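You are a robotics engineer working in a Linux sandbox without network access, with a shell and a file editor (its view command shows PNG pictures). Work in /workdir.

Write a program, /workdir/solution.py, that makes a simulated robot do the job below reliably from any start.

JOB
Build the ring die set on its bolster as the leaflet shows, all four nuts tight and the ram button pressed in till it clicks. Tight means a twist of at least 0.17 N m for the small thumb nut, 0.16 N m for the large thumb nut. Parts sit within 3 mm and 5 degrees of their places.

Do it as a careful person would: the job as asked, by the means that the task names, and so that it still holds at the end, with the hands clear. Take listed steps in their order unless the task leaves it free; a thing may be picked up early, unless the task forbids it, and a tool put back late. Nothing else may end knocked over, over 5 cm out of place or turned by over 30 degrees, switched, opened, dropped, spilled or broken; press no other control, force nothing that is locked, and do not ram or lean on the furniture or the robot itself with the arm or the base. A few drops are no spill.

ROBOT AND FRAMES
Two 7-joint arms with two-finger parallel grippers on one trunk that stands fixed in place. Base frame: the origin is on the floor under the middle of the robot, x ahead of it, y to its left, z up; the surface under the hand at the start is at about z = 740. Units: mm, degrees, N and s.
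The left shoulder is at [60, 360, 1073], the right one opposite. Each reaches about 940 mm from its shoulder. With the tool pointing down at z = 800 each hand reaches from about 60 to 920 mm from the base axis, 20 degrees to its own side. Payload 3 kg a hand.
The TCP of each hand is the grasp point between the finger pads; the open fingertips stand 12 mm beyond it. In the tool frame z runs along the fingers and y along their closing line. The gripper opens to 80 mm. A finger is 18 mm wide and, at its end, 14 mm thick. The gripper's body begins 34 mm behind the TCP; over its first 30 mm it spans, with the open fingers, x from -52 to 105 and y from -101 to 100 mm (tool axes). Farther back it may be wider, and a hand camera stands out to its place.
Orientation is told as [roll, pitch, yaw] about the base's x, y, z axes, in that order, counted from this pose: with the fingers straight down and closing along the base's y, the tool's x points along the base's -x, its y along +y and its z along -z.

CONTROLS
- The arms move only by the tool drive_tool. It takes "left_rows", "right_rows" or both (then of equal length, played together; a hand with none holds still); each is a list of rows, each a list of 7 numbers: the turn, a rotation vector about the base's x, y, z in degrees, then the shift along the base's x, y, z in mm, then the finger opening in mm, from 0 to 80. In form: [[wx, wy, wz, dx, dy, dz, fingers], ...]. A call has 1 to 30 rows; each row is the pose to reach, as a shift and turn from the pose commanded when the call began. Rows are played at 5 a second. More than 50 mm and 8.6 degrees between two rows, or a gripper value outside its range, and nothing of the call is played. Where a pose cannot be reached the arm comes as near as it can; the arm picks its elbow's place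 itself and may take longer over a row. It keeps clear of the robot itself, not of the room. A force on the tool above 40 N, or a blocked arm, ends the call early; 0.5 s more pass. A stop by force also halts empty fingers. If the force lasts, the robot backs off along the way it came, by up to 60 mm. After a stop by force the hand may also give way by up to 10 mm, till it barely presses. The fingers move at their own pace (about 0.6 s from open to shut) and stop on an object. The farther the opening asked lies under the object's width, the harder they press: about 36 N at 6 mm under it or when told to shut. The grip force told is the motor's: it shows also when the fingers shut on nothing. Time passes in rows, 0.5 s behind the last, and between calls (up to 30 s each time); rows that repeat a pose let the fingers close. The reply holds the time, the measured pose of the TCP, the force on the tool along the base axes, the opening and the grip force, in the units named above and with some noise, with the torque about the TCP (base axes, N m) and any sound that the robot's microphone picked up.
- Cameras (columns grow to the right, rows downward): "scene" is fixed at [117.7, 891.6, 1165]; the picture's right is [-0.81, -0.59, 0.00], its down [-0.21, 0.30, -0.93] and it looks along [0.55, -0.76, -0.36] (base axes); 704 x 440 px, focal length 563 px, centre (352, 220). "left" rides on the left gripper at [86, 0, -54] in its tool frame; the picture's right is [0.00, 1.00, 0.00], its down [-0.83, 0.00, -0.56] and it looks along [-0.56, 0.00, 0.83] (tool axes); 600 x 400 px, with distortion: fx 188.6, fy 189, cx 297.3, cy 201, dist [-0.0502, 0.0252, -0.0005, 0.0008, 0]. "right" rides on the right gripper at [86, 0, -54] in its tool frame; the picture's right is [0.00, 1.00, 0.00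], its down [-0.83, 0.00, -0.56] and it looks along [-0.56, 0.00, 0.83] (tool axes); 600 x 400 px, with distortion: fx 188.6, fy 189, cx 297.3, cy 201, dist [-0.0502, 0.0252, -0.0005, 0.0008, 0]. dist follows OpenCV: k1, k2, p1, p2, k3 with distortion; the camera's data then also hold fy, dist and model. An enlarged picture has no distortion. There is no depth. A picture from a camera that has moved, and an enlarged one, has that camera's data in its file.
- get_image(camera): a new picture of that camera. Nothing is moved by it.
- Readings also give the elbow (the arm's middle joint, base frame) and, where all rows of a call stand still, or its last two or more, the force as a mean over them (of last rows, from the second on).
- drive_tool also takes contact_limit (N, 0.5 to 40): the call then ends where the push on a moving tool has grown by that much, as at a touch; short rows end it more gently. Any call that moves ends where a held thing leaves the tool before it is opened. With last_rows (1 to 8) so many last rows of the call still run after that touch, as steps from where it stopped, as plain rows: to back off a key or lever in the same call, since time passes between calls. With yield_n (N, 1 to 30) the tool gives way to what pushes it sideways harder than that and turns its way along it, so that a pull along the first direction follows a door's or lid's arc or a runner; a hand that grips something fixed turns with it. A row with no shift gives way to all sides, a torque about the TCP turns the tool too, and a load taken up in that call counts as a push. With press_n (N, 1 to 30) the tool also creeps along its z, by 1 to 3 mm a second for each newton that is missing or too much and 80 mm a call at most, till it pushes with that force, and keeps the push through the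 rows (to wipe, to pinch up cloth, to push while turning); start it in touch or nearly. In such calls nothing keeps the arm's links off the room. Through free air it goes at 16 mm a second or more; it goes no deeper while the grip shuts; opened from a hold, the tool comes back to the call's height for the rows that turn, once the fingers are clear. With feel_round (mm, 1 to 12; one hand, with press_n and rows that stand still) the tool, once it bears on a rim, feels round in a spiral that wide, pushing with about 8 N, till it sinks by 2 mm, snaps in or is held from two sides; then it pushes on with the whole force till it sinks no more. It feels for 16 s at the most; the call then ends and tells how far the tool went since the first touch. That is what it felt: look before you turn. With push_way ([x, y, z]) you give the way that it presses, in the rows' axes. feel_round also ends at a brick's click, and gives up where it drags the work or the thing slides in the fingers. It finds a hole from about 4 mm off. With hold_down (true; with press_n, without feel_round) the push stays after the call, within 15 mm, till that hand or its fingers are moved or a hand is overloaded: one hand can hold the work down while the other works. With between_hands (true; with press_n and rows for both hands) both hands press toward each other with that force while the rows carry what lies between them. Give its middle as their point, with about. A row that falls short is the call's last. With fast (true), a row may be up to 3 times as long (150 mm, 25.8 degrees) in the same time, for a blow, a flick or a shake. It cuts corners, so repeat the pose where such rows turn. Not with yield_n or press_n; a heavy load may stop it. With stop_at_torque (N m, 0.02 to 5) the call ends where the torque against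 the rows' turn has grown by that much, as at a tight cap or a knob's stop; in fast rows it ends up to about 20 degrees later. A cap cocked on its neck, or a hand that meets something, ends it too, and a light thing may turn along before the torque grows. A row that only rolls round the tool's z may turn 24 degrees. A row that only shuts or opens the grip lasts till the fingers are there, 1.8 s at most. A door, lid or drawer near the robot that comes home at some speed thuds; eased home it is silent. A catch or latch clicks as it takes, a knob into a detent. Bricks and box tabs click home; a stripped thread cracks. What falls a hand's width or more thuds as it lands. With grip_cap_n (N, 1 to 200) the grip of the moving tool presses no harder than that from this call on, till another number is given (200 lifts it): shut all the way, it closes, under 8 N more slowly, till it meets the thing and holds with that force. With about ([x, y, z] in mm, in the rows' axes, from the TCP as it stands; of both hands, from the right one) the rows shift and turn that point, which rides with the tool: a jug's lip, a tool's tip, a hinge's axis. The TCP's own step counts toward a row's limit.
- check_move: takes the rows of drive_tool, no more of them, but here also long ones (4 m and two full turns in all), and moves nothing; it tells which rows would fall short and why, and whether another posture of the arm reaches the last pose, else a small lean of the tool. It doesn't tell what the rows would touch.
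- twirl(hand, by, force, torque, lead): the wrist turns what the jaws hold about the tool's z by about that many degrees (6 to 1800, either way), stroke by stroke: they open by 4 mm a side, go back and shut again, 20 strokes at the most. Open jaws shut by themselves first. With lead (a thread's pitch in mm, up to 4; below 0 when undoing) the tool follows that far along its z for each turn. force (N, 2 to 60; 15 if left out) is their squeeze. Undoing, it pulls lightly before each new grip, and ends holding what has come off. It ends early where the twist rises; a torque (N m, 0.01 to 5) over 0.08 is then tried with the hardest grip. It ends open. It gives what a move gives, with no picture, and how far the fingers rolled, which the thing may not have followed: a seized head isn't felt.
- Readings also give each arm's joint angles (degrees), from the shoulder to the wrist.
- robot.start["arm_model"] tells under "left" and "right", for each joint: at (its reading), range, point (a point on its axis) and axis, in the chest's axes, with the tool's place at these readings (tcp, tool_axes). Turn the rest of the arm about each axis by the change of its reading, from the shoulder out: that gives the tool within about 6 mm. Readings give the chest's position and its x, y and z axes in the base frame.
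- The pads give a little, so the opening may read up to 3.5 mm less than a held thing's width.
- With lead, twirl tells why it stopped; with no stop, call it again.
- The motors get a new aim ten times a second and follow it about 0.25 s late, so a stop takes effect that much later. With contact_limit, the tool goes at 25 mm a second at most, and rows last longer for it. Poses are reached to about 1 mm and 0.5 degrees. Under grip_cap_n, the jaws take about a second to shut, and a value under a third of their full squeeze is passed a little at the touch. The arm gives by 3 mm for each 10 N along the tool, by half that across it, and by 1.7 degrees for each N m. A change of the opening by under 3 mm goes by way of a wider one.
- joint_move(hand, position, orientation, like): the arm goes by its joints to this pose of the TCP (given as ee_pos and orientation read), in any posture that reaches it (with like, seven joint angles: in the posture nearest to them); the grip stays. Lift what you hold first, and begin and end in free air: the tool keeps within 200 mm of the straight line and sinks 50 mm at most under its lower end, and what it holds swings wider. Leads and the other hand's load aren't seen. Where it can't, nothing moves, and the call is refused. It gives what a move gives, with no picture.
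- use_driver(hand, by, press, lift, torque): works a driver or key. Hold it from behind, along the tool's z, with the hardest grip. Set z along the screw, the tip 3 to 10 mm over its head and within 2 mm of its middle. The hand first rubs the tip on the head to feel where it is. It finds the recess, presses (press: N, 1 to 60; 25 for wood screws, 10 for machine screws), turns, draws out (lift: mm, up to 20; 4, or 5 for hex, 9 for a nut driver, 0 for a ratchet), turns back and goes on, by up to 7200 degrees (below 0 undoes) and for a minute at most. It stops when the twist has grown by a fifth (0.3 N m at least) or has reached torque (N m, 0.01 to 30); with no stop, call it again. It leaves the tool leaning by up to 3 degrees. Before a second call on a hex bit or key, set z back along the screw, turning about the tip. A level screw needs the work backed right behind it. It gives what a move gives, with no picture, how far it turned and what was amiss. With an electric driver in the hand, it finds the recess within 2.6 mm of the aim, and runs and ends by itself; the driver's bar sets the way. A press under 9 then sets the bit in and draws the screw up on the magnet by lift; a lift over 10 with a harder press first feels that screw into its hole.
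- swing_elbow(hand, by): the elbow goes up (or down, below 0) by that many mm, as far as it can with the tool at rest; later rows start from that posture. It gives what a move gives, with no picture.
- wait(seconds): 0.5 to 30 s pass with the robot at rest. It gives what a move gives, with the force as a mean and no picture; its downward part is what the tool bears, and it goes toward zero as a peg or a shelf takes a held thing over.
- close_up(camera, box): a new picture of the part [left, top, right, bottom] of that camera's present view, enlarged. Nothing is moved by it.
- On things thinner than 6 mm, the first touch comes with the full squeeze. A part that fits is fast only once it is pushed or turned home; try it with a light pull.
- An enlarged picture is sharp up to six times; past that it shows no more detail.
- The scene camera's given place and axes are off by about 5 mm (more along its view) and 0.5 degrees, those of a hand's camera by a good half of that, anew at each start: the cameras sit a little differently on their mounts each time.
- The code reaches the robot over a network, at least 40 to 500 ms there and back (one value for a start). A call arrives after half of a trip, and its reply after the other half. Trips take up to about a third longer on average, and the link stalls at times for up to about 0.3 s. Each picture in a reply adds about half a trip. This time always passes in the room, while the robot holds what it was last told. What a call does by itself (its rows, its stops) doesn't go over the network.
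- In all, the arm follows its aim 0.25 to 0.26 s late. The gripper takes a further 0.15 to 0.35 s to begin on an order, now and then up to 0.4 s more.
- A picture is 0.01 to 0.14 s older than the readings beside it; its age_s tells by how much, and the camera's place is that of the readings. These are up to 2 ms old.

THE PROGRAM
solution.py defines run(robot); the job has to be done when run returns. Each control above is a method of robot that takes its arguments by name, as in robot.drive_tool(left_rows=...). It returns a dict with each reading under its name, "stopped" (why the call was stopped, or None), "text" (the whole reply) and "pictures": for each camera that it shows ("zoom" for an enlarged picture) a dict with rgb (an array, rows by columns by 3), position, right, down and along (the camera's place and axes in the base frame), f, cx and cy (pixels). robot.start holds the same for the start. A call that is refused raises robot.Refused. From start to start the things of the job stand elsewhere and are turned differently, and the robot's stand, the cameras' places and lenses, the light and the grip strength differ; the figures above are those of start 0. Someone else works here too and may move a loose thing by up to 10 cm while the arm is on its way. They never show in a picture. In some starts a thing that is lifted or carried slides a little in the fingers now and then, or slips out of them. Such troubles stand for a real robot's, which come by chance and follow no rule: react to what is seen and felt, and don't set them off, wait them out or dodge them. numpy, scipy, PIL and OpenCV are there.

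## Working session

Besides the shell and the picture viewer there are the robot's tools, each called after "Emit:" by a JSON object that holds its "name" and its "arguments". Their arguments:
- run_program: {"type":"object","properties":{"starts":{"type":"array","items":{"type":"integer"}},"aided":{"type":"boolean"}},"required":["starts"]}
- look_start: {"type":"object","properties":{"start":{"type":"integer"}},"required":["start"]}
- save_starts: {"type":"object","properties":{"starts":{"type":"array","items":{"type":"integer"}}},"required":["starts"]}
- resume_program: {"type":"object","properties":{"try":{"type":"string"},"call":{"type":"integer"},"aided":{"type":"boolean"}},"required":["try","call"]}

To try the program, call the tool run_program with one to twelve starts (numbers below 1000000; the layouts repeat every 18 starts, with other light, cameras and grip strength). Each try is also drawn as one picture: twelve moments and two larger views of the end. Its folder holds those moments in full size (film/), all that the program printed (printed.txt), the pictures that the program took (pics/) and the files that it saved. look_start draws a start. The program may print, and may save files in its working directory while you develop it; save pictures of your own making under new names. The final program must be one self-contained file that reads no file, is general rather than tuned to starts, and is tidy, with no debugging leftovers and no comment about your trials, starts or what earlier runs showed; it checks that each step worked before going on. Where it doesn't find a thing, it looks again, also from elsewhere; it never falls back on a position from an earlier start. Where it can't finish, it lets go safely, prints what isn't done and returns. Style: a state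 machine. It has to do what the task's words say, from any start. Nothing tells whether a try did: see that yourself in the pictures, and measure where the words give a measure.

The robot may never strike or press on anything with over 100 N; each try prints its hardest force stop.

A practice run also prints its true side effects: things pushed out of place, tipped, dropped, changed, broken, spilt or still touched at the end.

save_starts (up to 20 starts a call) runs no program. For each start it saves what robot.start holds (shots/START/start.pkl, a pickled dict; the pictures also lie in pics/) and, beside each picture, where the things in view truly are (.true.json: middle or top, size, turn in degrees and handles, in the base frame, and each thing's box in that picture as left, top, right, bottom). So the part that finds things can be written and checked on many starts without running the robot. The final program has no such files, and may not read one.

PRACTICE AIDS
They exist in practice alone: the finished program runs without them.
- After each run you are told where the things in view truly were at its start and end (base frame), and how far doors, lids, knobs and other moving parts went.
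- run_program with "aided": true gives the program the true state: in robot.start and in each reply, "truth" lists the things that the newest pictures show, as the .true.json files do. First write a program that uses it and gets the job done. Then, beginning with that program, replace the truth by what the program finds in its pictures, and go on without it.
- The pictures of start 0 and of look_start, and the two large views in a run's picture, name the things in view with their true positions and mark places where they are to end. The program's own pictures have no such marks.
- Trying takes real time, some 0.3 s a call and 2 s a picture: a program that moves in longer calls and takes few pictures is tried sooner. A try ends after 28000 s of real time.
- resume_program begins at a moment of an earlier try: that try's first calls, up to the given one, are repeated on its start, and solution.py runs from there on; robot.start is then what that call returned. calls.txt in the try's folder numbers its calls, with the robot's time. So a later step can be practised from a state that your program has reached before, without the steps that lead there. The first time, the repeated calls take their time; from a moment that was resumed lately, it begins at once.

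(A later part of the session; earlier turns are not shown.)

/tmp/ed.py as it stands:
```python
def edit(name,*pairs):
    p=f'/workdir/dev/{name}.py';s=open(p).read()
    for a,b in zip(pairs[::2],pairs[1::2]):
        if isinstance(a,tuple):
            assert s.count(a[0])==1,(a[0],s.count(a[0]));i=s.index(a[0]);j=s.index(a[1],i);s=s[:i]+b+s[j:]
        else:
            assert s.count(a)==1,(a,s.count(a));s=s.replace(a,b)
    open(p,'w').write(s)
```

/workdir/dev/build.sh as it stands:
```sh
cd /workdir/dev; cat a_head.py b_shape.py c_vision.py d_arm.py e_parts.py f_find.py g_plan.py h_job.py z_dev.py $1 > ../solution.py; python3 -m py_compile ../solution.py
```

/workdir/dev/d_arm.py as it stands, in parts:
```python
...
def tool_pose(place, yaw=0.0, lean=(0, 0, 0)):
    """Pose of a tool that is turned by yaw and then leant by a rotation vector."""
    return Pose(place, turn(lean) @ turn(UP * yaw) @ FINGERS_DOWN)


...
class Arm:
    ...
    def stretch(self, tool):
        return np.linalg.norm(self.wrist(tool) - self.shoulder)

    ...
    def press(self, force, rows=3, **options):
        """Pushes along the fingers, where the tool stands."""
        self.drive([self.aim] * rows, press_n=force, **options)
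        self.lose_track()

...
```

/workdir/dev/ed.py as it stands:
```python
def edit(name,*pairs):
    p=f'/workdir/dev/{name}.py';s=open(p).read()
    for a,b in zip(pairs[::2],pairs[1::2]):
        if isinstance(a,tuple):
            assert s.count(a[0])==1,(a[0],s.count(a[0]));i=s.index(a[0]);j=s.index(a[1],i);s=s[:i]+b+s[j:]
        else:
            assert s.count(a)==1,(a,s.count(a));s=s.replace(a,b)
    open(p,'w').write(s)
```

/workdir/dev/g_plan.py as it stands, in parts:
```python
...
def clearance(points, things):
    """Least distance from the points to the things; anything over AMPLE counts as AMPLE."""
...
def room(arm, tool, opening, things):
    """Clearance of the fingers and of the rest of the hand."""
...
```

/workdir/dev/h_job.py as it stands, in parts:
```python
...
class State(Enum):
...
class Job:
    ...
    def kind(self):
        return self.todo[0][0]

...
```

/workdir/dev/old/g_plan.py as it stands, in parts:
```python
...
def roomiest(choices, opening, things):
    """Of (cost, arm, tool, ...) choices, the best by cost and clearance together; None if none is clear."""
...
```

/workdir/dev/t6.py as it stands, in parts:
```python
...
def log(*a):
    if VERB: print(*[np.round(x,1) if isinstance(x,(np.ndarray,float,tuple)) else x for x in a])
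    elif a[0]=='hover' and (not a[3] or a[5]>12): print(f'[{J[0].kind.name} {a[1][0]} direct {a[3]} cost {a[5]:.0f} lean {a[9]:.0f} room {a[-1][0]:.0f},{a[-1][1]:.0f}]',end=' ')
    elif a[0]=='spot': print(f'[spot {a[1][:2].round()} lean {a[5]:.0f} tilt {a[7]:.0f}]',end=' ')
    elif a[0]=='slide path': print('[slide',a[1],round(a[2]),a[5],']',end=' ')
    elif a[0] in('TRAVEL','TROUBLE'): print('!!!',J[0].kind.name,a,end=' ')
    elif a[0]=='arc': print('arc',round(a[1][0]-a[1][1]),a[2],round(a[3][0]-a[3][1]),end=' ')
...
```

```bash
cd /workdir/dev; cat > /tmp/e.py <<'E'
from ed import edit
edit('g_plan','''            roomiest = max(roomiest, (clearance(low + path[-1], things), path), key=lambda entry: entry[0])
''','''            strain = max(0.0, press.arm.stretch(tool_pose(part.middle + path[-1])) - 660)
            easiest = max(easiest, (clearance(low + path[-1], things) - 0.2 * strain, path), key=lambda entry: entry[0])
''','paths, visited, roomiest =','paths, visited, easiest =','elif roomiest[0]','elif easiest[0]','return roomiest[1]','return easiest[1]',
'to where it is easy to grip or else has most room.','to where it is easy to grip or else has room within reach.')
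E
./r /tmp/e.py; sh build.sh; (FALL=1 ./r t6.py 2 17 > /tmp/o1 2>&1 &  ./r t6.py 2 16 9 > /tmp/o2 2>&1; wait); cat /tmp/o1 /tmp/o2 | cut -c1-1500
```

```text
L 2 [clamp strap l direct False cost 1 lean 0 room 25,17] [spot [401. 174.] lean 0 tilt 0] arc 26 -9 38 [small thumb nut l direct False cost 56 lean 20 room 25,22] [spot [426. -54.] lean 49 tilt 111] [small thumb nut l direct False cost 10 lean 20 room 25,22] [spot [402. -27.] lean 53 tilt 17] arc 26 9 38 [die spring r direct False cost 12 lean 5 room 20,17] [spot [ 517. -319.] lean 60 tilt 25] [guide bush r direct False cost 2 lean 10 room 25,25] [spot [ 521. -366.] lean 10 tilt 0] [stop collar r direct False cost 8 lean 20 room 25,22] [spot [421.  32.] lean 60 tilt 10] [large thumb nut l direct False cost 45 lean 0 room 25,23] [spot [442. 215.] lean 0 tilt 90] [large thumb nut l direct False cost 14 lean 25 room 25,24] [spot [564. 310.] lean 31 tilt 34] [large thumb nut r direct False cost 10 lean 20 room 25,22] [spot [399.  72.] lean 53 tilt 17] arc 135 0 135 arc 135 0 135 | left 0 calls 407 t 1085 cpu 96
L 17 [core rod r direct False cost 15 lean 45 room 25,18] [spot [ 596. -321.] lean 45 tilt 0] [slide left 15 [-30.  90.   0.] ] [pressure pad l direct False cost 11 lean 20 room 10,18] [spot [576. 482.] lean 52 tilt 18] [lower punch r direct False cost 57 lean 30 room 25,16] [spot [ 579. -290.] lean 49 tilt 101] [lower punch r direct False cost 11 lean 20 room 25,22] [spot [ 556. -324.] lean 60 tilt 19] arc 26 -9 38 [small thumb nut r direct False cost 17 lean 5 room 11,13] [spot [ 595. -339.] lean 51 tilt 34] arc 26 9 38 [die spring r direct False cost 9 lean 40 room 25,16] [spot [ 517. -401.] lean 43 tilt 7] [guide bush r direct False cost 60 lean 20 room 18,19] [spot [ 555. -156.] lean 49 tilt 111] [guide bush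 r direct False cost 14 lean 20 room 25,22] [spot [ 536. -181.] lean 55 tilt 32] [ring die r direct False cost 17 lean 10 room 10,16] [spot [ 601. -453.] lean 35 tilt 45] [large thumb nut l direct False cost 12 lean 25 room 15,12] [spot [575. 239.] lean 53 tilt 12] arc 135 0 135 arc 135 0 135 | left 0 calls 428 t 1138 cpu 107
L 2 [clamp strap l direct False cost 1 lean 0 room 25,17] [spot [401. 174.] lean 0 tilt 0] arc 26 -9 38 arc 26 9 38 [guide bush r direct False cost 2 lean 10 room 25,25] [spot [ 521. -366.] lean 10 tilt 0] arc 135 0 135 arc 135 0 135 | left 0 calls 331 t 897 cpu 73
L 16 arc 26 -9 38 arc 26 9 38 arc 135 0 135 arc 135 0 135 | left 0 calls 316 t 866 cpu 64
L 9 arc 26 -9 38 arc 26 9 38 [stop collar l direct False cost 3 lean 15 room 18,15] [spot [543. 290.] lean 15 tilt 0] arc 135 0 135 arc 135 0 135 | left 0 calls 326 t 887 cpu 75
```

```bash
cd /workdir/dev; cat > /tmp/e.py <<'E'
from ed import edit
edit('h_job',('''            except (Trouble, self.robot.Refused) as trouble:''','''    def count_try'''),'''            except Exception as trouble:
                print("Cannot go on:", trouble)
                log("TROUBLE", state, trouble, "" if isinstance(trouble, Trouble) else __import__("traceback").format_exc())  #D
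                state = {State.GIVE_UP: State.FINISH, State.FINISH: State.DONE}.get(state, State.GIVE_UP)
        names = ", ".join(kind.name for kind, _ in self.todo)
        print(f"Not done: {names}." if self.todo else "The ring die set is built.")
        log("END", names, self.arm.reply["time"])  #D

''',('''        names = ", ".join(kind.name for kind, _ in self.todo)
        print(f"Not done: {names}." if self.todo else "The ring die set is built.")
        log("END", names, self.arm.reply["time"])  #D
        return State.DONE''','''

def run(robot)'''),'''        return State.DONE
''')
E
./r /tmp/e.py; sh build.sh; tail -32 h_job.py; mkdir -p old/v28; cp [a-h]_*.py old/v28; ./r t6.py 4 | cut -c1-400
```

```text
            if not self.has_heard("click", "snap"):
                arm.press(force, rows=10)
                log("press", force, arm.pose.p - top, arm.force, arm.reply["stopped"], arm.heard)  #D
        arm.rise(40, step=10)
        arm.set_fingers(WIDE_OPEN)
        self.tries += MOST_TRIES // 3 * (not self.has_heard("click", "snap"))
        return State.CHECK

    # ---- states: ending

    def give_up_state(self):
        with suppress(Trouble, Slipped, FellShort, self.robot.Refused):
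            if self.hold is not None:
                self.put_down()
        self.hold = None
        with suppress(Slipped, self.robot.Refused):
            self.arm.set_fingers(max(self.arm.gap + 8, self.arm.opening))
        return State.FINISH

    def finish_state(self):
        for arm in (self.arm, *self.arms):
            with suppress(Trouble, Slipped, FellShort, self.robot.Refused):
                self.travel(arm, arm.home)
        return State.DONE


def run(robot):
    job = Job(robot)  #D
    try: job.run()  #D
    finally: dump(job)  #D
    return  #D
    Job(robot).run()
L 4 arc 26 -9 38 arc 26 9 38 [stop collar r direct True cost 19 lean 0 room 2,10] arc 135 0 135 arc 135 0 135 | left 0 calls 317 t 865 cpu 100
```

Emit:
{"name": "run_program", "arguments": {"starts": [378,380,381,383,384,387,388,390,392,393,394,395]}}

```text
start 378: the program ran to its end; ended at 1582 s after 497 calls; force stops 0; side effects: none; picture: runs/028_start378/film.png
truly, at the start (base frame, mm): core rod middle [774.0, 157.0, 779.0], turned 131.0 degrees; pressure pad middle [585.0, -55.0, 745.0], turned -176.0 degrees; lower punch middle [550.0, 169.0, 765.0], turned 115.0 degrees; clamp strap middle [449.0, 154.0, 744.0], turned -10.0 degrees; die spring middle [724.0, -150.0, 761.0], turned 67.0 degrees; guide bush middle [642.0, -312.0, 748.0], turned -84.0 degrees; stop collar middle [797.0, 100.0, 757.0], turned -147.0 degrees; die spring middle [746.0, 5.0, 761.0], turned 35.0 degrees; guide bush middle [634.0, 0.0, 748.0], turned 70.0 degrees; stop collar middle [609.0, -209.0, 757.0], turned 107.0 degrees; die plate middle [663.0, 322.0, 746.0], turned 65.0 degrees; ring die middle [685.0, -74.0, 752.0], turned 17.0 degrees; top plate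 middle [540.0, 490.0, 745.0], turned -5.0 degrees; upper punch middle [787.0, -53.0, 764.0], turned -87.0 degrees; ram button middle [737.0, -255.0, 771.0], turned 169.0 degrees; small thumb nut middle [504.0, -71.0, 748.0], turned 63.0 degrees
truly, at the end (base frame, mm): core rod middle [665.0, 135.0, 791.0], turned 163.0 degrees; pressure pad middle [666.0, 135.0, 765.0], turned -173.0 degrees; lower punch middle [665.0, 135.0, 795.0], turned 111.0 degrees; clamp strap middle [666.0, 135.0, 782.0], turned -90.0 degrees; die spring middle [665.0, 76.0, 781.0], turned 47.0 degrees; guide bush middle [665.0, 77.0, 810.0], turned -104.0 degrees; stop collar middle [665.0, 192.0, 836.0], turned -149.0 degrees; die spring middle [665.0, 193.0, 781.0], turned 15.0 degrees; guide bush middle [665.0, 193.0, 810.0], turned 76.0 degrees; stop collar middle [665.0, 77.0, 836.0], turned 86.0 degrees; die plate middle [665.0, 135.0, 813.0], turned -90.0 degrees; ring die middle [665.0, 135.0, 819.0], turned -7.0 degrees; top plate middle [665.0, 135.0, 858.0], turned -90.0 degrees; upper punch middle [666.0, 135.0, 851.0], turned -87.0 degrees; ram button middle [666.0, 135.0, 878.0], turned 168.0 degrees; small thumb nut middle [711.0, 135.0, 793.0], turned 34.0 degrees
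The small thumb nut stands a twist of 0.25 N m.
The small thumb nut stands a twist of 0.23 N m.
The large thumb nut stands a twist of 0.24 N m.
The large thumb nut stands a twist of 0.24 N m.
The ring die set is built.

start 380: the program ran to its end; ended at 1522 s after 517 calls; force stops 0; side effects: none; picture: runs/028_start380/film.png
truly, at the start (base frame, mm): core rod middle [702.0, 109.0, 779.0], turned -39.0 degrees; pressure pad middle [401.0, -74.0, 745.0], turned 34.0 degrees; lower punch middle [673.0, -151.0, 765.0], turned -28.0 degrees; clamp strap middle [734.0, 227.0, 744.0], turned 49.0 degrees; die spring middle [789.0, -155.0, 761.0], turned -23.0 degrees; guide bush middle [868.0, -366.0, 748.0], turned -16.0 degrees; stop collar middle [538.0, -177.0, 757.0], turned -109.0 degrees; die spring middle [582.0, -291.0, 761.0], turned -70.0 degrees; guide bush middle [785.0, -69.0, 748.0], turned 25.0 degrees; stop collar middle [502.0, 61.0, 757.0], turned -112.0 degrees; die plate middle [417.0, 349.0, 746.0], turned -22.0 degrees; ring die middle [608.0, -202.0, 752.0], turned 38.0 degrees; top plate middle [711.0, 381.0, 745.0], turned -146.0 degrees; upper punch middle [532.0, -110.0, 764.0], turned 168.0 degrees; ram button middle [659.0, -293.0, 771.0], turned -167.0 degrees; small thumb nut middle [469.0, -57.0, 748.0], turned -127.0 degrees
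truly, at the end (base frame, mm): core rod middle [615.0, 85.0, 792.0], turned -14.0 degrees; pressure pad middle [615.0, 85.0, 765.0], turned 36.0 degrees; lower punch middle [616.0, 84.0, 795.0], turned 22.0 degrees; clamp strap middle [615.0, 85.0, 782.0], turned 89.0 degrees; die spring middle [615.0, 142.0, 781.0], turned -2.0 degrees; guide bush middle [615.0, 27.0, 810.0], turned -20.0 degrees; stop collar middle [615.0, 27.0, 836.0], turned -107.0 degrees; die spring middle [615.0, 27.0, 781.0], turned -64.0 degrees; guide bush middle [615.0, 143.0, 810.0], turned 36.0 degrees; stop collar middle [615.0, 142.0, 836.0], turned -109.0 degrees; die plate middle [616.0, 85.0, 813.0], turned -90.0 degrees; ring die middle [616.0, 85.0, 819.0], turned 78.0 degrees; top plate middle [615.0, 85.0, 858.0], turned 90.0 degrees; upper punch middle [616.0, 84.0, 851.0], turned 168.0 degrees; ram button middle [616.0, 84.0, 878.0], turned -165.0 degrees; small thumb nut middle [569.0, 85.0, 793.0], turned -154.0 degrees
The small thumb nut stands a twist of 0.24 N m.
The small thumb nut stands a twist of 0.23 N m.
The large thumb nut stands a twist of 0.25 N m.
The large thumb nut stands a twist of 0.38 N m.
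The ring die set is built.

start 381: the program ran to its end; ended at 1670 s after 581 calls; force stops 0; side effects: none; picture: runs/028_start381/film.png
truly, at the start (base frame, mm): core rod middle [658.0, -432.0, 779.0], turned 157.0 degrees; pressure pad middle [695.0, -273.0, 745.0], turned 36.0 degrees; lower punch middle [435.0, -273.0, 765.0], turned 22.0 degrees; clamp strap middle [536.0, 235.0, 744.0], turned 92.0 degrees; die spring middle [520.0, 7.0, 761.0], turned -2.0 degrees; guide bush middle [397.0, 76.0, 748.0], turned 103.0 degrees; stop collar middle [535.0, -90.0, 757.0], turned 43.0 degrees; die spring middle [404.0, -151.0, 761.0], turned -10.0 degrees; guide bush middle [723.0, -201.0, 748.0], turned -47.0 degrees; stop collar middle [717.0, -88.0, 757.0], turned 105.0 degrees; die plate middle [736.0, 175.0, 746.0], turned 84.0 degrees; ring die middle [490.0, 95.0, 752.0], turned -60.0 degrees; top plate middle [739.0, 444.0, 745.0], turned 146.0 degrees; upper punch middle [791.0, -193.0, 764.0], turned 159.0 degrees; ram button middle [522.0, -239.0, 771.0], turned -143.0 degrees; small thumb nut middle [751.0, 3.0, 748.0], turned 130.0 degrees
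truly, at the end (base frame, mm): core rod middle [616.0, 85.0, 792.0], turned -155.0 degrees; pressure pad middle [616.0, 84.0, 765.0], turned 34.0 degrees; lower punch middle [616.0, 85.0, 795.0], turned 2.0 degrees; clamp strap middle [615.0, 86.0, 782.0], turned 90.0 degrees; die spring middle [615.0, 143.0, 781.0], turned 20.0 degrees; guide bush middle [615.0, 143.0, 810.0], turned 81.0 degrees; stop collar middle [615.0, 143.0, 836.0], turned 45.0 degrees; die spring middle [615.0, 26.0, 781.0], turned -8.0 degrees; guide bush middle [615.0, 27.0, 810.0], turned -52.0 degrees; stop collar middle [615.0, 27.0, 836.0], turned 125.0 degrees; die plate middle [615.0, 86.0, 813.0], turned 90.0 degrees; ring die middle [615.0, 85.0, 819.0], turned -73.0 degrees; top plate middle [615.0, 85.0, 858.0], turned 90.0 degrees; upper punch middle [616.0, 85.0, 851.0], turned 159.0 degrees; ram button middle [616.0, 85.0, 878.0], turned -143.0 degrees; small thumb nut middle [661.0, 85.0, 793.0], turned 94.0 degrees
The lower punch slipped out of the fingers.
The small thumb nut stands a twist of 0.26 N m.
The small thumb nut slipped out of the fingers.
The small thumb nut stands a twist of 0.24 N m.
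The guide bush slipped out of the fingers.
The large thumb nut stands a twist of 0.25 N m.
The large thumb nut stands a twist of 0.25 N m.
The ring die set is built.

start 383: the program ran to its end; ended at 1645 s after 547 calls; force stops 0; side effects: none; picture: runs/028_start383/film.png
truly, at the start (base frame, mm): core rod middle [804.0, -344.0, 779.0], turned -79.0 degrees; pressure pad middle [534.0, -162.0, 745.0], turned 174.0 degrees; lower punch middle [587.0, -349.0, 765.0], turned -152.0 degrees; clamp strap middle [888.0, 294.0, 744.0], turned 144.0 degrees; die spring middle [643.0, -294.0, 761.0], turned -106.0 degrees; guide bush middle [474.0, -14.0, 748.0], turned 132.0 degrees; stop collar middle [682.0, -225.0, 757.0], turned -168.0 degrees; die spring middle [486.0, -258.0, 761.0], turned -51.0 degrees; guide bush middle [431.0, -348.0, 748.0], turned -21.0 degrees; stop collar middle [650.0, -158.0, 757.0], turned -101.0 degrees; die plate middle [655.0, 246.0, 746.0], turned -10.0 degrees; ring die middle [446.0, -174.0, 752.0], turned 11.0 degrees; top plate middle [609.0, 432.0, 745.0], turned -168.0 degrees; upper punch middle [620.0, -234.0, 764.0], turned -157.0 degrees; ram button middle [576.0, -438.0, 771.0], turned -161.0 degrees; small thumb nut middle [746.0, -17.0, 748.0], turned -144.0 degrees
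truly, at the end (base frame, mm): core rod middle [615.0, -15.0, 792.0], turned -28.0 degrees; pressure pad middle [615.0, -16.0, 765.0], turned -158.0 degrees; lower punch middle [615.0, -15.0, 795.0], turned -155.0 degrees; clamp strap middle [614.0, -15.0, 782.0], turned 90.0 degrees; die spring middle [615.0, -73.0, 781.0], turned -107.0 degrees; guide bush middle [615.0, 43.0, 810.0], turned 132.0 degrees; stop collar middle [615.0, -73.0, 836.0], turned 174.0 degrees; die spring middle [615.0, 43.0, 781.0], turned -61.0 degrees; guide bush middle [615.0, -73.0, 810.0], turned -20.0 degrees; stop collar middle [615.0, 43.0, 836.0], turned -101.0 degrees; die plate middle [615.0, -16.0, 813.0], turned -90.0 degrees; ring die middle [615.0, -15.0, 819.0], turned -29.0 degrees; top plate middle [615.0, -15.0, 858.0], turned 90.0 degrees; upper punch middle [616.0, -15.0, 851.0], turned -156.0 degrees; ram button middle [616.0, -15.0, 878.0], turned -162.0 degrees; small thumb nut middle [661.0, -15.0, 793.0], turned 166.0 degrees
The small thumb nut stands a twist of 0.23 N m.
The small thumb nut stands a twist of 0.24 N m.
The large thumb nut stands a twist of 0.32 N m.
The large thumb nut stands a twist of 0.25 N m.
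The ring die set is built.

start 384: the program ran to its end; ended at 1762 s after 682 calls; force stops 0; side effects: none; picture: runs/028_start384/film.png
truly, at the start (base frame, mm): core rod middle [721.0, -179.0, 779.0], turned 169.0 degrees; pressure pad middle [898.0, -174.0, 745.0], turned -39.0 degrees; lower punch middle [466.0, 128.0, 765.0], turned -151.0 degrees; clamp strap middle [663.0, 274.0, 744.0], turned -88.0 degrees; die spring middle [666.0, -51.0, 761.0], turned -65.0 degrees; guide bush middle [607.0, -117.0, 748.0], turned 5.0 degrees; stop collar middle [510.0, -69.0, 757.0], turned -43.0 degrees; die spring middle [732.0, 126.0, 761.0], turned -120.0 degrees; guide bush middle [750.0, -376.0, 748.0], turned -81.0 degrees; stop collar middle [550.0, -320.0, 757.0], turned 87.0 degrees; die plate middle [419.0, 268.0, 746.0], turned -114.0 degrees; ring die middle [656.0, -315.0, 752.0], turned -150.0 degrees; top plate middle [557.0, 442.0, 745.0], turned 0.0 degrees; upper punch middle [470.0, -277.0, 764.0], turned 58.0 degrees; ram button middle [582.0, -228.0, 771.0], turned -150.0 degrees; small thumb nut middle [457.0, -155.0, 748.0], turned -81.0 degrees
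truly, at the end (base frame, mm): core rod middle [615.0, 85.0, 791.0], turned -140.0 degrees; pressure pad middle [615.0, 84.0, 765.0], turned -27.0 degrees; lower punch middle [615.0, 85.0, 795.0], turned -145.0 degrees; clamp strap middle [615.0, 84.0, 782.0], turned -90.0 degrees; die spring middle [615.0, 27.0, 781.0], turned -61.0 degrees; guide bush middle [615.0, 143.0, 810.0], turned 3.0 degrees; stop collar middle [615.0, 143.0, 836.0], turned -46.0 degrees; die spring middle [615.0, 143.0, 781.0], turned -128.0 degrees; guide bush middle [615.0, 27.0, 810.0], turned -58.0 degrees; stop collar middle [615.0, 27.0, 836.0], turned 85.0 degrees; die plate middle [615.0, 85.0, 813.0], turned -90.0 degrees; ring die middle [615.0, 85.0, 819.0], turned 170.0 degrees; top plate middle [615.0, 85.0, 858.0], turned -90.0 degrees; upper punch middle [615.0, 85.0, 851.0], turned 56.0 degrees; ram button middle [615.0, 85.0, 878.0], turned -148.0 degrees; small thumb nut middle [569.0, 85.0, 793.0], turned -147.0 degrees
The small thumb nut stands a twist of 0.25 N m.
The small thumb nut stands a twist of 0.20 N m.
The large thumb nut stands a twist of 0.24 N m.
The large thumb nut stands a twist of 0.24 N m.
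The ring die set is built.

start 387: the program ran to its end; ended at 1947 s after 802 calls; force stops 0; side effects: none; picture: runs/028_start387/film.png
truly, at the start (base frame, mm): core rod middle [736.0, -259.0, 779.0], turned -176.0 degrees; pressure pad middle [575.0, -389.0, 745.0], turned 81.0 degrees; lower punch middle [439.0, -134.0, 765.0], turned -84.0 degrees; clamp strap middle [613.0, 281.0, 744.0], turned 5.0 degrees; die spring middle [522.0, -314.0, 761.0], turned -7.0 degrees; guide bush middle [448.0, 157.0, 748.0], turned -55.0 degrees; stop collar middle [716.0, 70.0, 757.0], turned 113.0 degrees; die spring middle [525.0, -44.0, 761.0], turned 40.0 degrees; guide bush middle [825.0, -208.0, 748.0], turned 23.0 degrees; stop collar middle [647.0, -67.0, 757.0], turned -20.0 degrees; die plate middle [494.0, 475.0, 746.0], turned -43.0 degrees; ring die middle [616.0, -208.0, 752.0], turned 130.0 degrees; top plate middle [718.0, 508.0, 745.0], turned -179.0 degrees; upper punch middle [550.0, -160.0, 764.0], turned 49.0 degrees; ram button middle [667.0, -360.0, 771.0], turned -150.0 degrees; small thumb nut middle [732.0, -42.0, 748.0], turned -86.0 degrees
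truly, at the end (base frame, mm): core rod middle [615.0, 85.0, 792.0], turned -126.0 degrees; pressure pad middle [615.0, 85.0, 765.0], turned 64.0 degrees; lower punch middle [616.0, 85.0, 795.0], turned -86.0 degrees; clamp strap middle [615.0, 85.0, 782.0], turned 90.0 degrees; die spring middle [615.0, 27.0, 781.0], turned -27.0 degrees; guide bush middle [615.0, 143.0, 810.0], turned -63.0 degrees; stop collar middle [615.0, 143.0, 836.0], turned 101.0 degrees; die spring middle [616.0, 143.0, 781.0], turned 19.0 degrees; guide bush middle [615.0, 27.0, 810.0], turned 19.0 degrees; stop collar middle [615.0, 27.0, 836.0], turned -19.0 degrees; die plate middle [616.0, 86.0, 813.0], turned -90.0 degrees; ring die middle [616.0, 85.0, 819.0], turned 121.0 degrees; top plate middle [615.0, 85.0, 858.0], turned 90.0 degrees; upper punch middle [616.0, 85.0, 851.0], turned 26.0 degrees; ram button middle [616.0, 85.0, 878.0], turned -151.0 degrees; small thumb nut middle [661.0, 85.0, 793.0], turned -104.0 degrees
The small thumb nut stands a twist of 0.21 N m.
The small thumb nut stands a twist of 0.21 N m.
The ring die slipped out of the fingers.
The large thumb nut stands a twist of 0.26 N m.
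The large thumb nut stands a twist of 0.26 N m.
The upper punch slipped out of the fingers.
The ring die set is built.

start 388: the program ran to its end; ended at 1542 s after 542 calls; force stops 0; side effects: none; picture: runs/028_start388/film.png
truly, at the start (base frame, mm): core rod middle [488.0, 168.0, 779.0], turned 68.0 degrees; pressure pad middle [499.0, 41.0, 745.0], turned 32.0 degrees; lower punch middle [618.0, -37.0, 765.0], turned -125.0 degrees; clamp strap middle [441.0, 219.0, 744.0], turned 91.0 degrees; die spring middle [823.0, -61.0, 761.0], turned 7.0 degrees; guide bush middle [753.0, 145.0, 748.0], turned -53.0 degrees; stop collar middle [749.0, -274.0, 757.0], turned 175.0 degrees; die spring middle [404.0, -59.0, 761.0], turned -168.0 degrees; guide bush middle [561.0, -268.0, 748.0], turned 145.0 degrees; stop collar middle [507.0, -90.0, 757.0], turned -75.0 degrees; die plate middle [550.0, 436.0, 746.0], turned 61.0 degrees; ring die middle [465.0, 107.0, 752.0], turned 63.0 degrees; top plate middle [626.0, 657.0, 745.0], turned -41.0 degrees; upper punch middle [681.0, -32.0, 764.0], turned -21.0 degrees; ram button middle [609.0, -196.0, 771.0], turned -171.0 degrees; small thumb nut middle [757.0, -156.0, 748.0], turned 118.0 degrees
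truly, at the end (base frame, mm): core rod middle [615.0, 185.0, 791.0], turned 103.0 degrees; pressure pad middle [615.0, 184.0, 765.0], turned 49.0 degrees; lower punch middle [615.0, 185.0, 795.0], turned -128.0 degrees; clamp strap middle [616.0, 184.0, 782.0], turned -90.0 degrees; die spring middle [615.0, 127.0, 781.0], turned 24.0 degrees; guide bush middle [615.0, 242.0, 810.0], turned -50.0 degrees; stop collar middle [615.0, 126.0, 836.0], turned -169.0 degrees; die spring middle [615.0, 242.0, 781.0], turned 177.0 degrees; guide bush middle [615.0, 126.0, 810.0], turned 165.0 degrees; stop collar middle [615.0, 243.0, 836.0], turned -68.0 degrees; die plate middle [615.0, 184.0, 813.0], turned -90.0 degrees; ring die middle [615.0, 185.0, 819.0], turned 103.0 degrees; top plate middle [615.0, 185.0, 858.0], turned -90.0 degrees; upper punch middle [615.0, 185.0, 851.0], turned -17.0 degrees; ram button middle [615.0, 185.0, 878.0], turned -170.0 degrees; small thumb nut middle [661.0, 185.0, 793.0], turned 106.0 degrees
The clamp strap slipped out of the fingers.
The small thumb nut stands a twist of 0.25 N m.
The small thumb nut stands a twist of 0.29 N m.
The large thumb nut stands a twist of 0.40 N m.
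The large thumb nut stands a twist of 0.37 N m.
The ring die set is built.

start 390: the program ran to its end; ended at 1619 s after 566 calls; force stops 0; side effects: none; picture: runs/028_start390/film.png
truly, at the start (base frame, mm): core rod middle [798.0, -100.0, 779.0], turned -160.0 degrees; pressure pad middle [409.0, -34.0, 745.0], turned 101.0 degrees; lower punch middle [528.0, -138.0, 765.0], turned -77.0 degrees; clamp strap middle [731.0, 365.0, 744.0], turned 34.0 degrees; die spring middle [748.0, 42.0, 761.0], turned -118.0 degrees; guide bush middle [576.0, -206.0, 748.0], turned -162.0 degrees; stop collar middle [804.0, -193.0, 757.0], turned 74.0 degrees; die spring middle [468.0, -20.0, 761.0], turned -26.0 degrees; guide bush middle [693.0, -138.0, 748.0], turned -88.0 degrees; stop collar middle [370.0, -125.0, 757.0], turned -82.0 degrees; die plate middle [658.0, 521.0, 746.0], turned 42.0 degrees; ring die middle [447.0, 221.0, 752.0], turned -130.0 degrees; top plate middle [498.0, 368.0, 745.0], turned 99.0 degrees; upper punch middle [545.0, -2.0, 764.0], turned 96.0 degrees; ram button middle [658.0, -200.0, 771.0], turned 177.0 degrees; small thumb nut middle [622.0, 14.0, 748.0], turned 36.0 degrees
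truly, at the end (base frame, mm): core rod middle [615.0, 185.0, 791.0], turned -110.0 degrees; pressure pad middle [614.0, 185.0, 765.0], turned 98.0 degrees; lower punch middle [614.0, 186.0, 795.0], turned -125.0 degrees; clamp strap middle [614.0, 186.0, 782.0], turned 90.0 degrees; die spring middle [615.0, 243.0, 781.0], turned -137.0 degrees; guide bush middle [615.0, 127.0, 810.0], turned -165.0 degrees; stop collar middle [615.0, 127.0, 836.0], turned 54.0 degrees; die spring middle [616.0, 127.0, 781.0], turned -31.0 degrees; guide bush middle [615.0, 243.0, 810.0], turned -108.0 degrees; stop collar middle [615.0, 243.0, 836.0], turned -84.0 degrees; die plate middle [614.0, 186.0, 813.0], turned -90.0 degrees; ring die middle [614.0, 186.0, 819.0], turned -100.0 degrees; top plate middle [615.0, 186.0, 858.0], turned 90.0 degrees; upper punch middle [615.0, 185.0, 851.0], turned 94.0 degrees; ram button middle [615.0, 185.0, 878.0], turned 175.0 degrees; small thumb nut middle [661.0, 185.0, 793.0], turned 39.0 degrees
The small thumb nut stands a twist of 0.27 N m.
The small thumb nut stands a twist of 0.23 N m.
The large thumb nut stands a twist of 0.29 N m.
The large thumb nut stands a twist of 0.34 N m.
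The ring die set is built.

start 392: the program ran to its end; ended at 1525 s after 549 calls; force stops 0; side effects: none; picture: runs/028_start392/film.png
truly, at the start (base frame, mm): core rod middle [870.0, -224.0, 779.0], turned 143.0 degrees; pressure pad middle [553.0, -306.0, 745.0], turned 82.0 degrees; lower punch middle [532.0, 210.0, 765.0], turned -70.0 degrees; clamp strap middle [472.0, 202.0, 744.0], turned -8.0 degrees; die spring middle [520.0, 33.0, 761.0], turned 69.0 degrees; guide bush middle [805.0, 138.0, 748.0], turned -71.0 degrees; stop collar middle [461.0, 60.0, 757.0], turned 132.0 degrees; die spring middle [633.0, -12.0, 761.0], turned 53.0 degrees; guide bush middle [673.0, -99.0, 748.0], turned 66.0 degrees; stop collar middle [657.0, -341.0, 757.0], turned 10.0 degrees; die plate middle [812.0, 550.0, 746.0], turned -3.0 degrees; ring die middle [694.0, -33.0, 752.0], turned 169.0 degrees; top plate middle [627.0, 506.0, 745.0], turned 81.0 degrees; upper punch middle [568.0, -85.0, 764.0], turned 156.0 degrees; ram button middle [766.0, -126.0, 771.0], turned 163.0 degrees; small thumb nut middle [566.0, -17.0, 748.0], turned 171.0 degrees
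truly, at the end (base frame, mm): core rod middle [666.0, 135.0, 792.0], turned -88.0 degrees; pressure pad middle [665.0, 134.0, 765.0], turned 87.0 degrees; lower punch middle [666.0, 134.0, 795.0], turned -76.0 degrees; clamp strap middle [665.0, 135.0, 782.0], turned 90.0 degrees; die spring middle [665.0, 77.0, 781.0], turned 70.0 degrees; guide bush middle [665.0, 193.0, 810.0], turned -71.0 degrees; stop collar middle [665.0, 193.0, 836.0], turned 134.0 degrees; die spring middle [665.0, 192.0, 781.0], turned 51.0 degrees; guide bush middle [665.0, 77.0, 810.0], turned 66.0 degrees; stop collar middle [665.0, 77.0, 836.0], turned 32.0 degrees; die plate middle [665.0, 135.0, 813.0], turned -90.0 degrees; ring die middle [666.0, 134.0, 819.0], turned -168.0 degrees; top plate middle [666.0, 135.0, 858.0], turned 90.0 degrees; upper punch middle [666.0, 135.0, 851.0], turned 155.0 degrees; ram button middle [666.0, 135.0, 878.0], turned 165.0 degrees; small thumb nut middle [711.0, 135.0, 793.0], turned -178.0 degrees
The core rod slipped out of the fingers.
The small thumb nut stands a twist of 0.24 N m.
The small thumb nut stands a twist of 0.24 N m.
The top plate slipped out of the fingers.
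The large thumb nut stands a twist of 0.28 N m.
The large thumb nut stands a twist of 0.40 N m.
The ring die set is built.

start 393: the program ran to its end; ended at 1634 s after 536 calls; force stops 0; side effects: none; picture: runs/028_start393/film.png
truly, at the start (base frame, mm): core rod middle [467.0, -328.0, 779.0], turned 93.0 degrees; pressure pad middle [497.0, 130.0, 745.0], turned -94.0 degrees; lower punch middle [690.0, -209.0, 765.0], turned -36.0 degrees; clamp strap middle [434.0, 68.0, 744.0], turned 102.0 degrees; die spring middle [783.0, -227.0, 761.0], turned -89.0 degrees; guide bush middle [873.0, -273.0, 748.0], turned 175.0 degrees; stop collar middle [414.0, 4.0, 757.0], turned 103.0 degrees; die spring middle [742.0, -39.0, 761.0], turned -17.0 degrees; guide bush middle [668.0, -277.0, 748.0], turned 0.0 degrees; stop collar middle [740.0, 123.0, 757.0], turned -23.0 degrees; die plate middle [543.0, 234.0, 746.0], turned -162.0 degrees; ring die middle [842.0, -175.0, 752.0], turned 23.0 degrees; top plate middle [550.0, 439.0, 745.0], turned 151.0 degrees; upper punch middle [756.0, -417.0, 764.0], turned 116.0 degrees; ram button middle [618.0, -368.0, 771.0], turned -168.0 degrees; small thumb nut middle [765.0, 26.0, 748.0], turned -53.0 degrees
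truly, at the end (base frame, mm): core rod middle [616.0, 35.0, 792.0], turned 143.0 degrees; pressure pad middle [616.0, 35.0, 765.0], turned -67.0 degrees; lower punch middle [615.0, 35.0, 795.0], turned -34.0 degrees; clamp strap middle [615.0, 36.0, 782.0], turned 90.0 degrees; die spring middle [615.0, -23.0, 781.0], turned -91.0 degrees; guide bush middle [615.0, -23.0, 810.0], turned -177.0 degrees; stop collar middle [615.0, -23.0, 836.0], turned 101.0 degrees; die spring middle [615.0, 93.0, 781.0], turned -12.0 degrees; guide bush middle [615.0, 93.0, 810.0], turned -3.0 degrees; stop collar middle [615.0, 93.0, 836.0], turned -27.0 degrees; die plate middle [615.0, 34.0, 813.0], turned -90.0 degrees; ring die middle [615.0, 35.0, 819.0], turned 22.0 degrees; top plate middle [616.0, 35.0, 858.0], turned 90.0 degrees; upper punch middle [616.0, 35.0, 851.0], turned 117.0 degrees; ram button middle [616.0, 35.0, 878.0], turned -169.0 degrees; small thumb nut middle [661.0, 35.0, 793.0], turned -113.0 degrees
The small thumb nut stands a twist of 0.23 N m.
The small thumb nut stands a twist of 0.23 N m.
The large thumb nut stands a twist of 0.26 N m.
The large thumb nut stands a twist of 0.35 N m.
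The ring die set is built.

start 394: the program ran to its end; ended at 1865 s after 643 calls; force stops 0; side effects: none; picture: runs/028_start394/film.png
truly, at the start (base frame, mm): core rod middle [564.0, 10.0, 779.0], turned -10.0 degrees; pressure pad middle [638.0, -115.0, 745.0], turned 106.0 degrees; lower punch middle [580.0, -117.0, 765.0], turned 11.0 degrees; clamp strap middle [800.0, 469.0, 744.0], turned -130.0 degrees; die spring middle [767.0, -71.0, 761.0], turned -176.0 degrees; guide bush middle [718.0, -70.0, 748.0], turned 107.0 degrees; stop collar middle [633.0, -223.0, 757.0], turned -177.0 degrees; die spring middle [826.0, -193.0, 761.0], turned -73.0 degrees; guide bush middle [524.0, -342.0, 748.0], turned -62.0 degrees; stop collar middle [839.0, -367.0, 757.0], turned 99.0 degrees; die plate middle [722.0, 279.0, 746.0], turned 118.0 degrees; ring die middle [766.0, -414.0, 752.0], turned 56.0 degrees; top plate middle [516.0, 335.0, 745.0], turned 175.0 degrees; upper punch middle [479.0, -17.0, 764.0], turned 153.0 degrees; ram button middle [662.0, -318.0, 771.0], turned -180.0 degrees; small thumb nut middle [662.0, -56.0, 748.0], turned 56.0 degrees
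truly, at the end (base frame, mm): core rod middle [665.0, 85.0, 792.0], turned -27.0 degrees; pressure pad middle [666.0, 85.0, 765.0], turned 111.0 degrees; lower punch middle [665.0, 85.0, 795.0], turned 8.0 degrees; clamp strap middle [666.0, 85.0, 782.0], turned -90.0 degrees; die spring middle [664.0, 143.0, 781.0], turned 164.0 degrees; guide bush middle [665.0, 143.0, 810.0], turned 106.0 degrees; stop collar middle [665.0, 143.0, 836.0], turned -175.0 degrees; die spring middle [665.0, 27.0, 781.0], turned -86.0 degrees; guide bush middle [665.0, 27.0, 810.0], turned -68.0 degrees; stop collar middle [665.0, 26.0, 836.0], turned 100.0 degrees; die plate middle [665.0, 85.0, 813.0], turned 90.0 degrees; ring die middle [666.0, 85.0, 819.0], turned 105.0 degrees; top plate middle [666.0, 85.0, 858.0], turned 90.0 degrees; upper punch middle [665.0, 86.0, 851.0], turned 150.0 degrees; ram button middle [665.0, 86.0, 878.0], turned -180.0 degrees; small thumb nut middle [711.0, 85.0, 793.0], turned 74.0 degrees
The small thumb nut stands a twist of 0.22 N m.
The small thumb nut stands a twist of 0.23 N m.
The large thumb nut stands a twist of 0.32 N m.
The large thumb nut stands a twist of 0.29 N m.
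The ring die set is built.

start 395: the program ran to its end; ended at 1898 s after 725 calls; force stops 0; side effects: none; picture: runs/028_start395/film.png
truly, at the start (base frame, mm): core rod middle [959.0, -309.0, 779.0], turned 144.0 degrees; pressure pad middle [801.0, 81.0, 745.0], turned -94.0 degrees; lower punch middle [801.0, -25.0, 765.0], turned 126.0 degrees; clamp strap middle [828.0, 402.0, 744.0], turned -71.0 degrees; die spring middle [440.0, -398.0, 761.0], turned 143.0 degrees; guide bush middle [674.0, -103.0, 748.0], turned 173.0 degrees; stop collar middle [416.0, -66.0, 757.0], turned -69.0 degrees; die spring middle [477.0, -190.0, 761.0], turned -34.0 degrees; guide bush middle [488.0, -50.0, 748.0], turned 60.0 degrees; stop collar middle [722.0, -395.0, 757.0], turned -7.0 degrees; die plate middle [439.0, 123.0, 746.0], turned 67.0 degrees; ring die middle [746.0, -461.0, 752.0], turned -118.0 degrees; top plate middle [590.0, 338.0, 745.0], turned -164.0 degrees; upper punch middle [747.0, -176.0, 764.0], turned 64.0 degrees; ram button middle [732.0, -260.0, 771.0], turned 175.0 degrees; small thumb nut middle [733.0, -339.0, 748.0], turned -59.0 degrees
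truly, at the end (base frame, mm): core rod middle [665.0, 35.0, 791.0], turned -174.0 degrees; pressure pad middle [666.0, 34.0, 765.0], turned -114.0 degrees; lower punch middle [665.0, 35.0, 795.0], turned 155.0 degrees; clamp strap middle [666.0, 35.0, 782.0], turned -90.0 degrees; die spring middle [665.0, -23.0, 781.0], turned 145.0 degrees; guide bush middle [665.0, 93.0, 810.0], turned -177.0 degrees; stop collar middle [665.0, 93.0, 836.0], turned -66.0 degrees; die spring middle [665.0, 92.0, 781.0], turned -15.0 degrees; guide bush middle [665.0, -23.0, 810.0], turned 68.0 degrees; stop collar middle [665.0, -23.0, 836.0], turned -5.0 degrees; die plate middle [666.0, 35.0, 813.0], turned 90.0 degrees; ring die middle [665.0, 35.0, 819.0], turned -77.0 degrees; top plate middle [665.0, 35.0, 858.0], turned 90.0 degrees; upper punch middle [665.0, 35.0, 851.0], turned 64.0 degrees; ram button middle [665.0, 35.0, 878.0], turned 178.0 degrees; small thumb nut middle [619.0, 35.0, 793.0], turned -137.0 degrees
The small thumb nut stands a twist of 0.22 N m.
The small thumb nut stands a twist of 0.23 N m.
The large thumb nut stands a twist of 0.25 N m.
The large thumb nut stands a twist of 0.26 N m.
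The ring die set is built.
```

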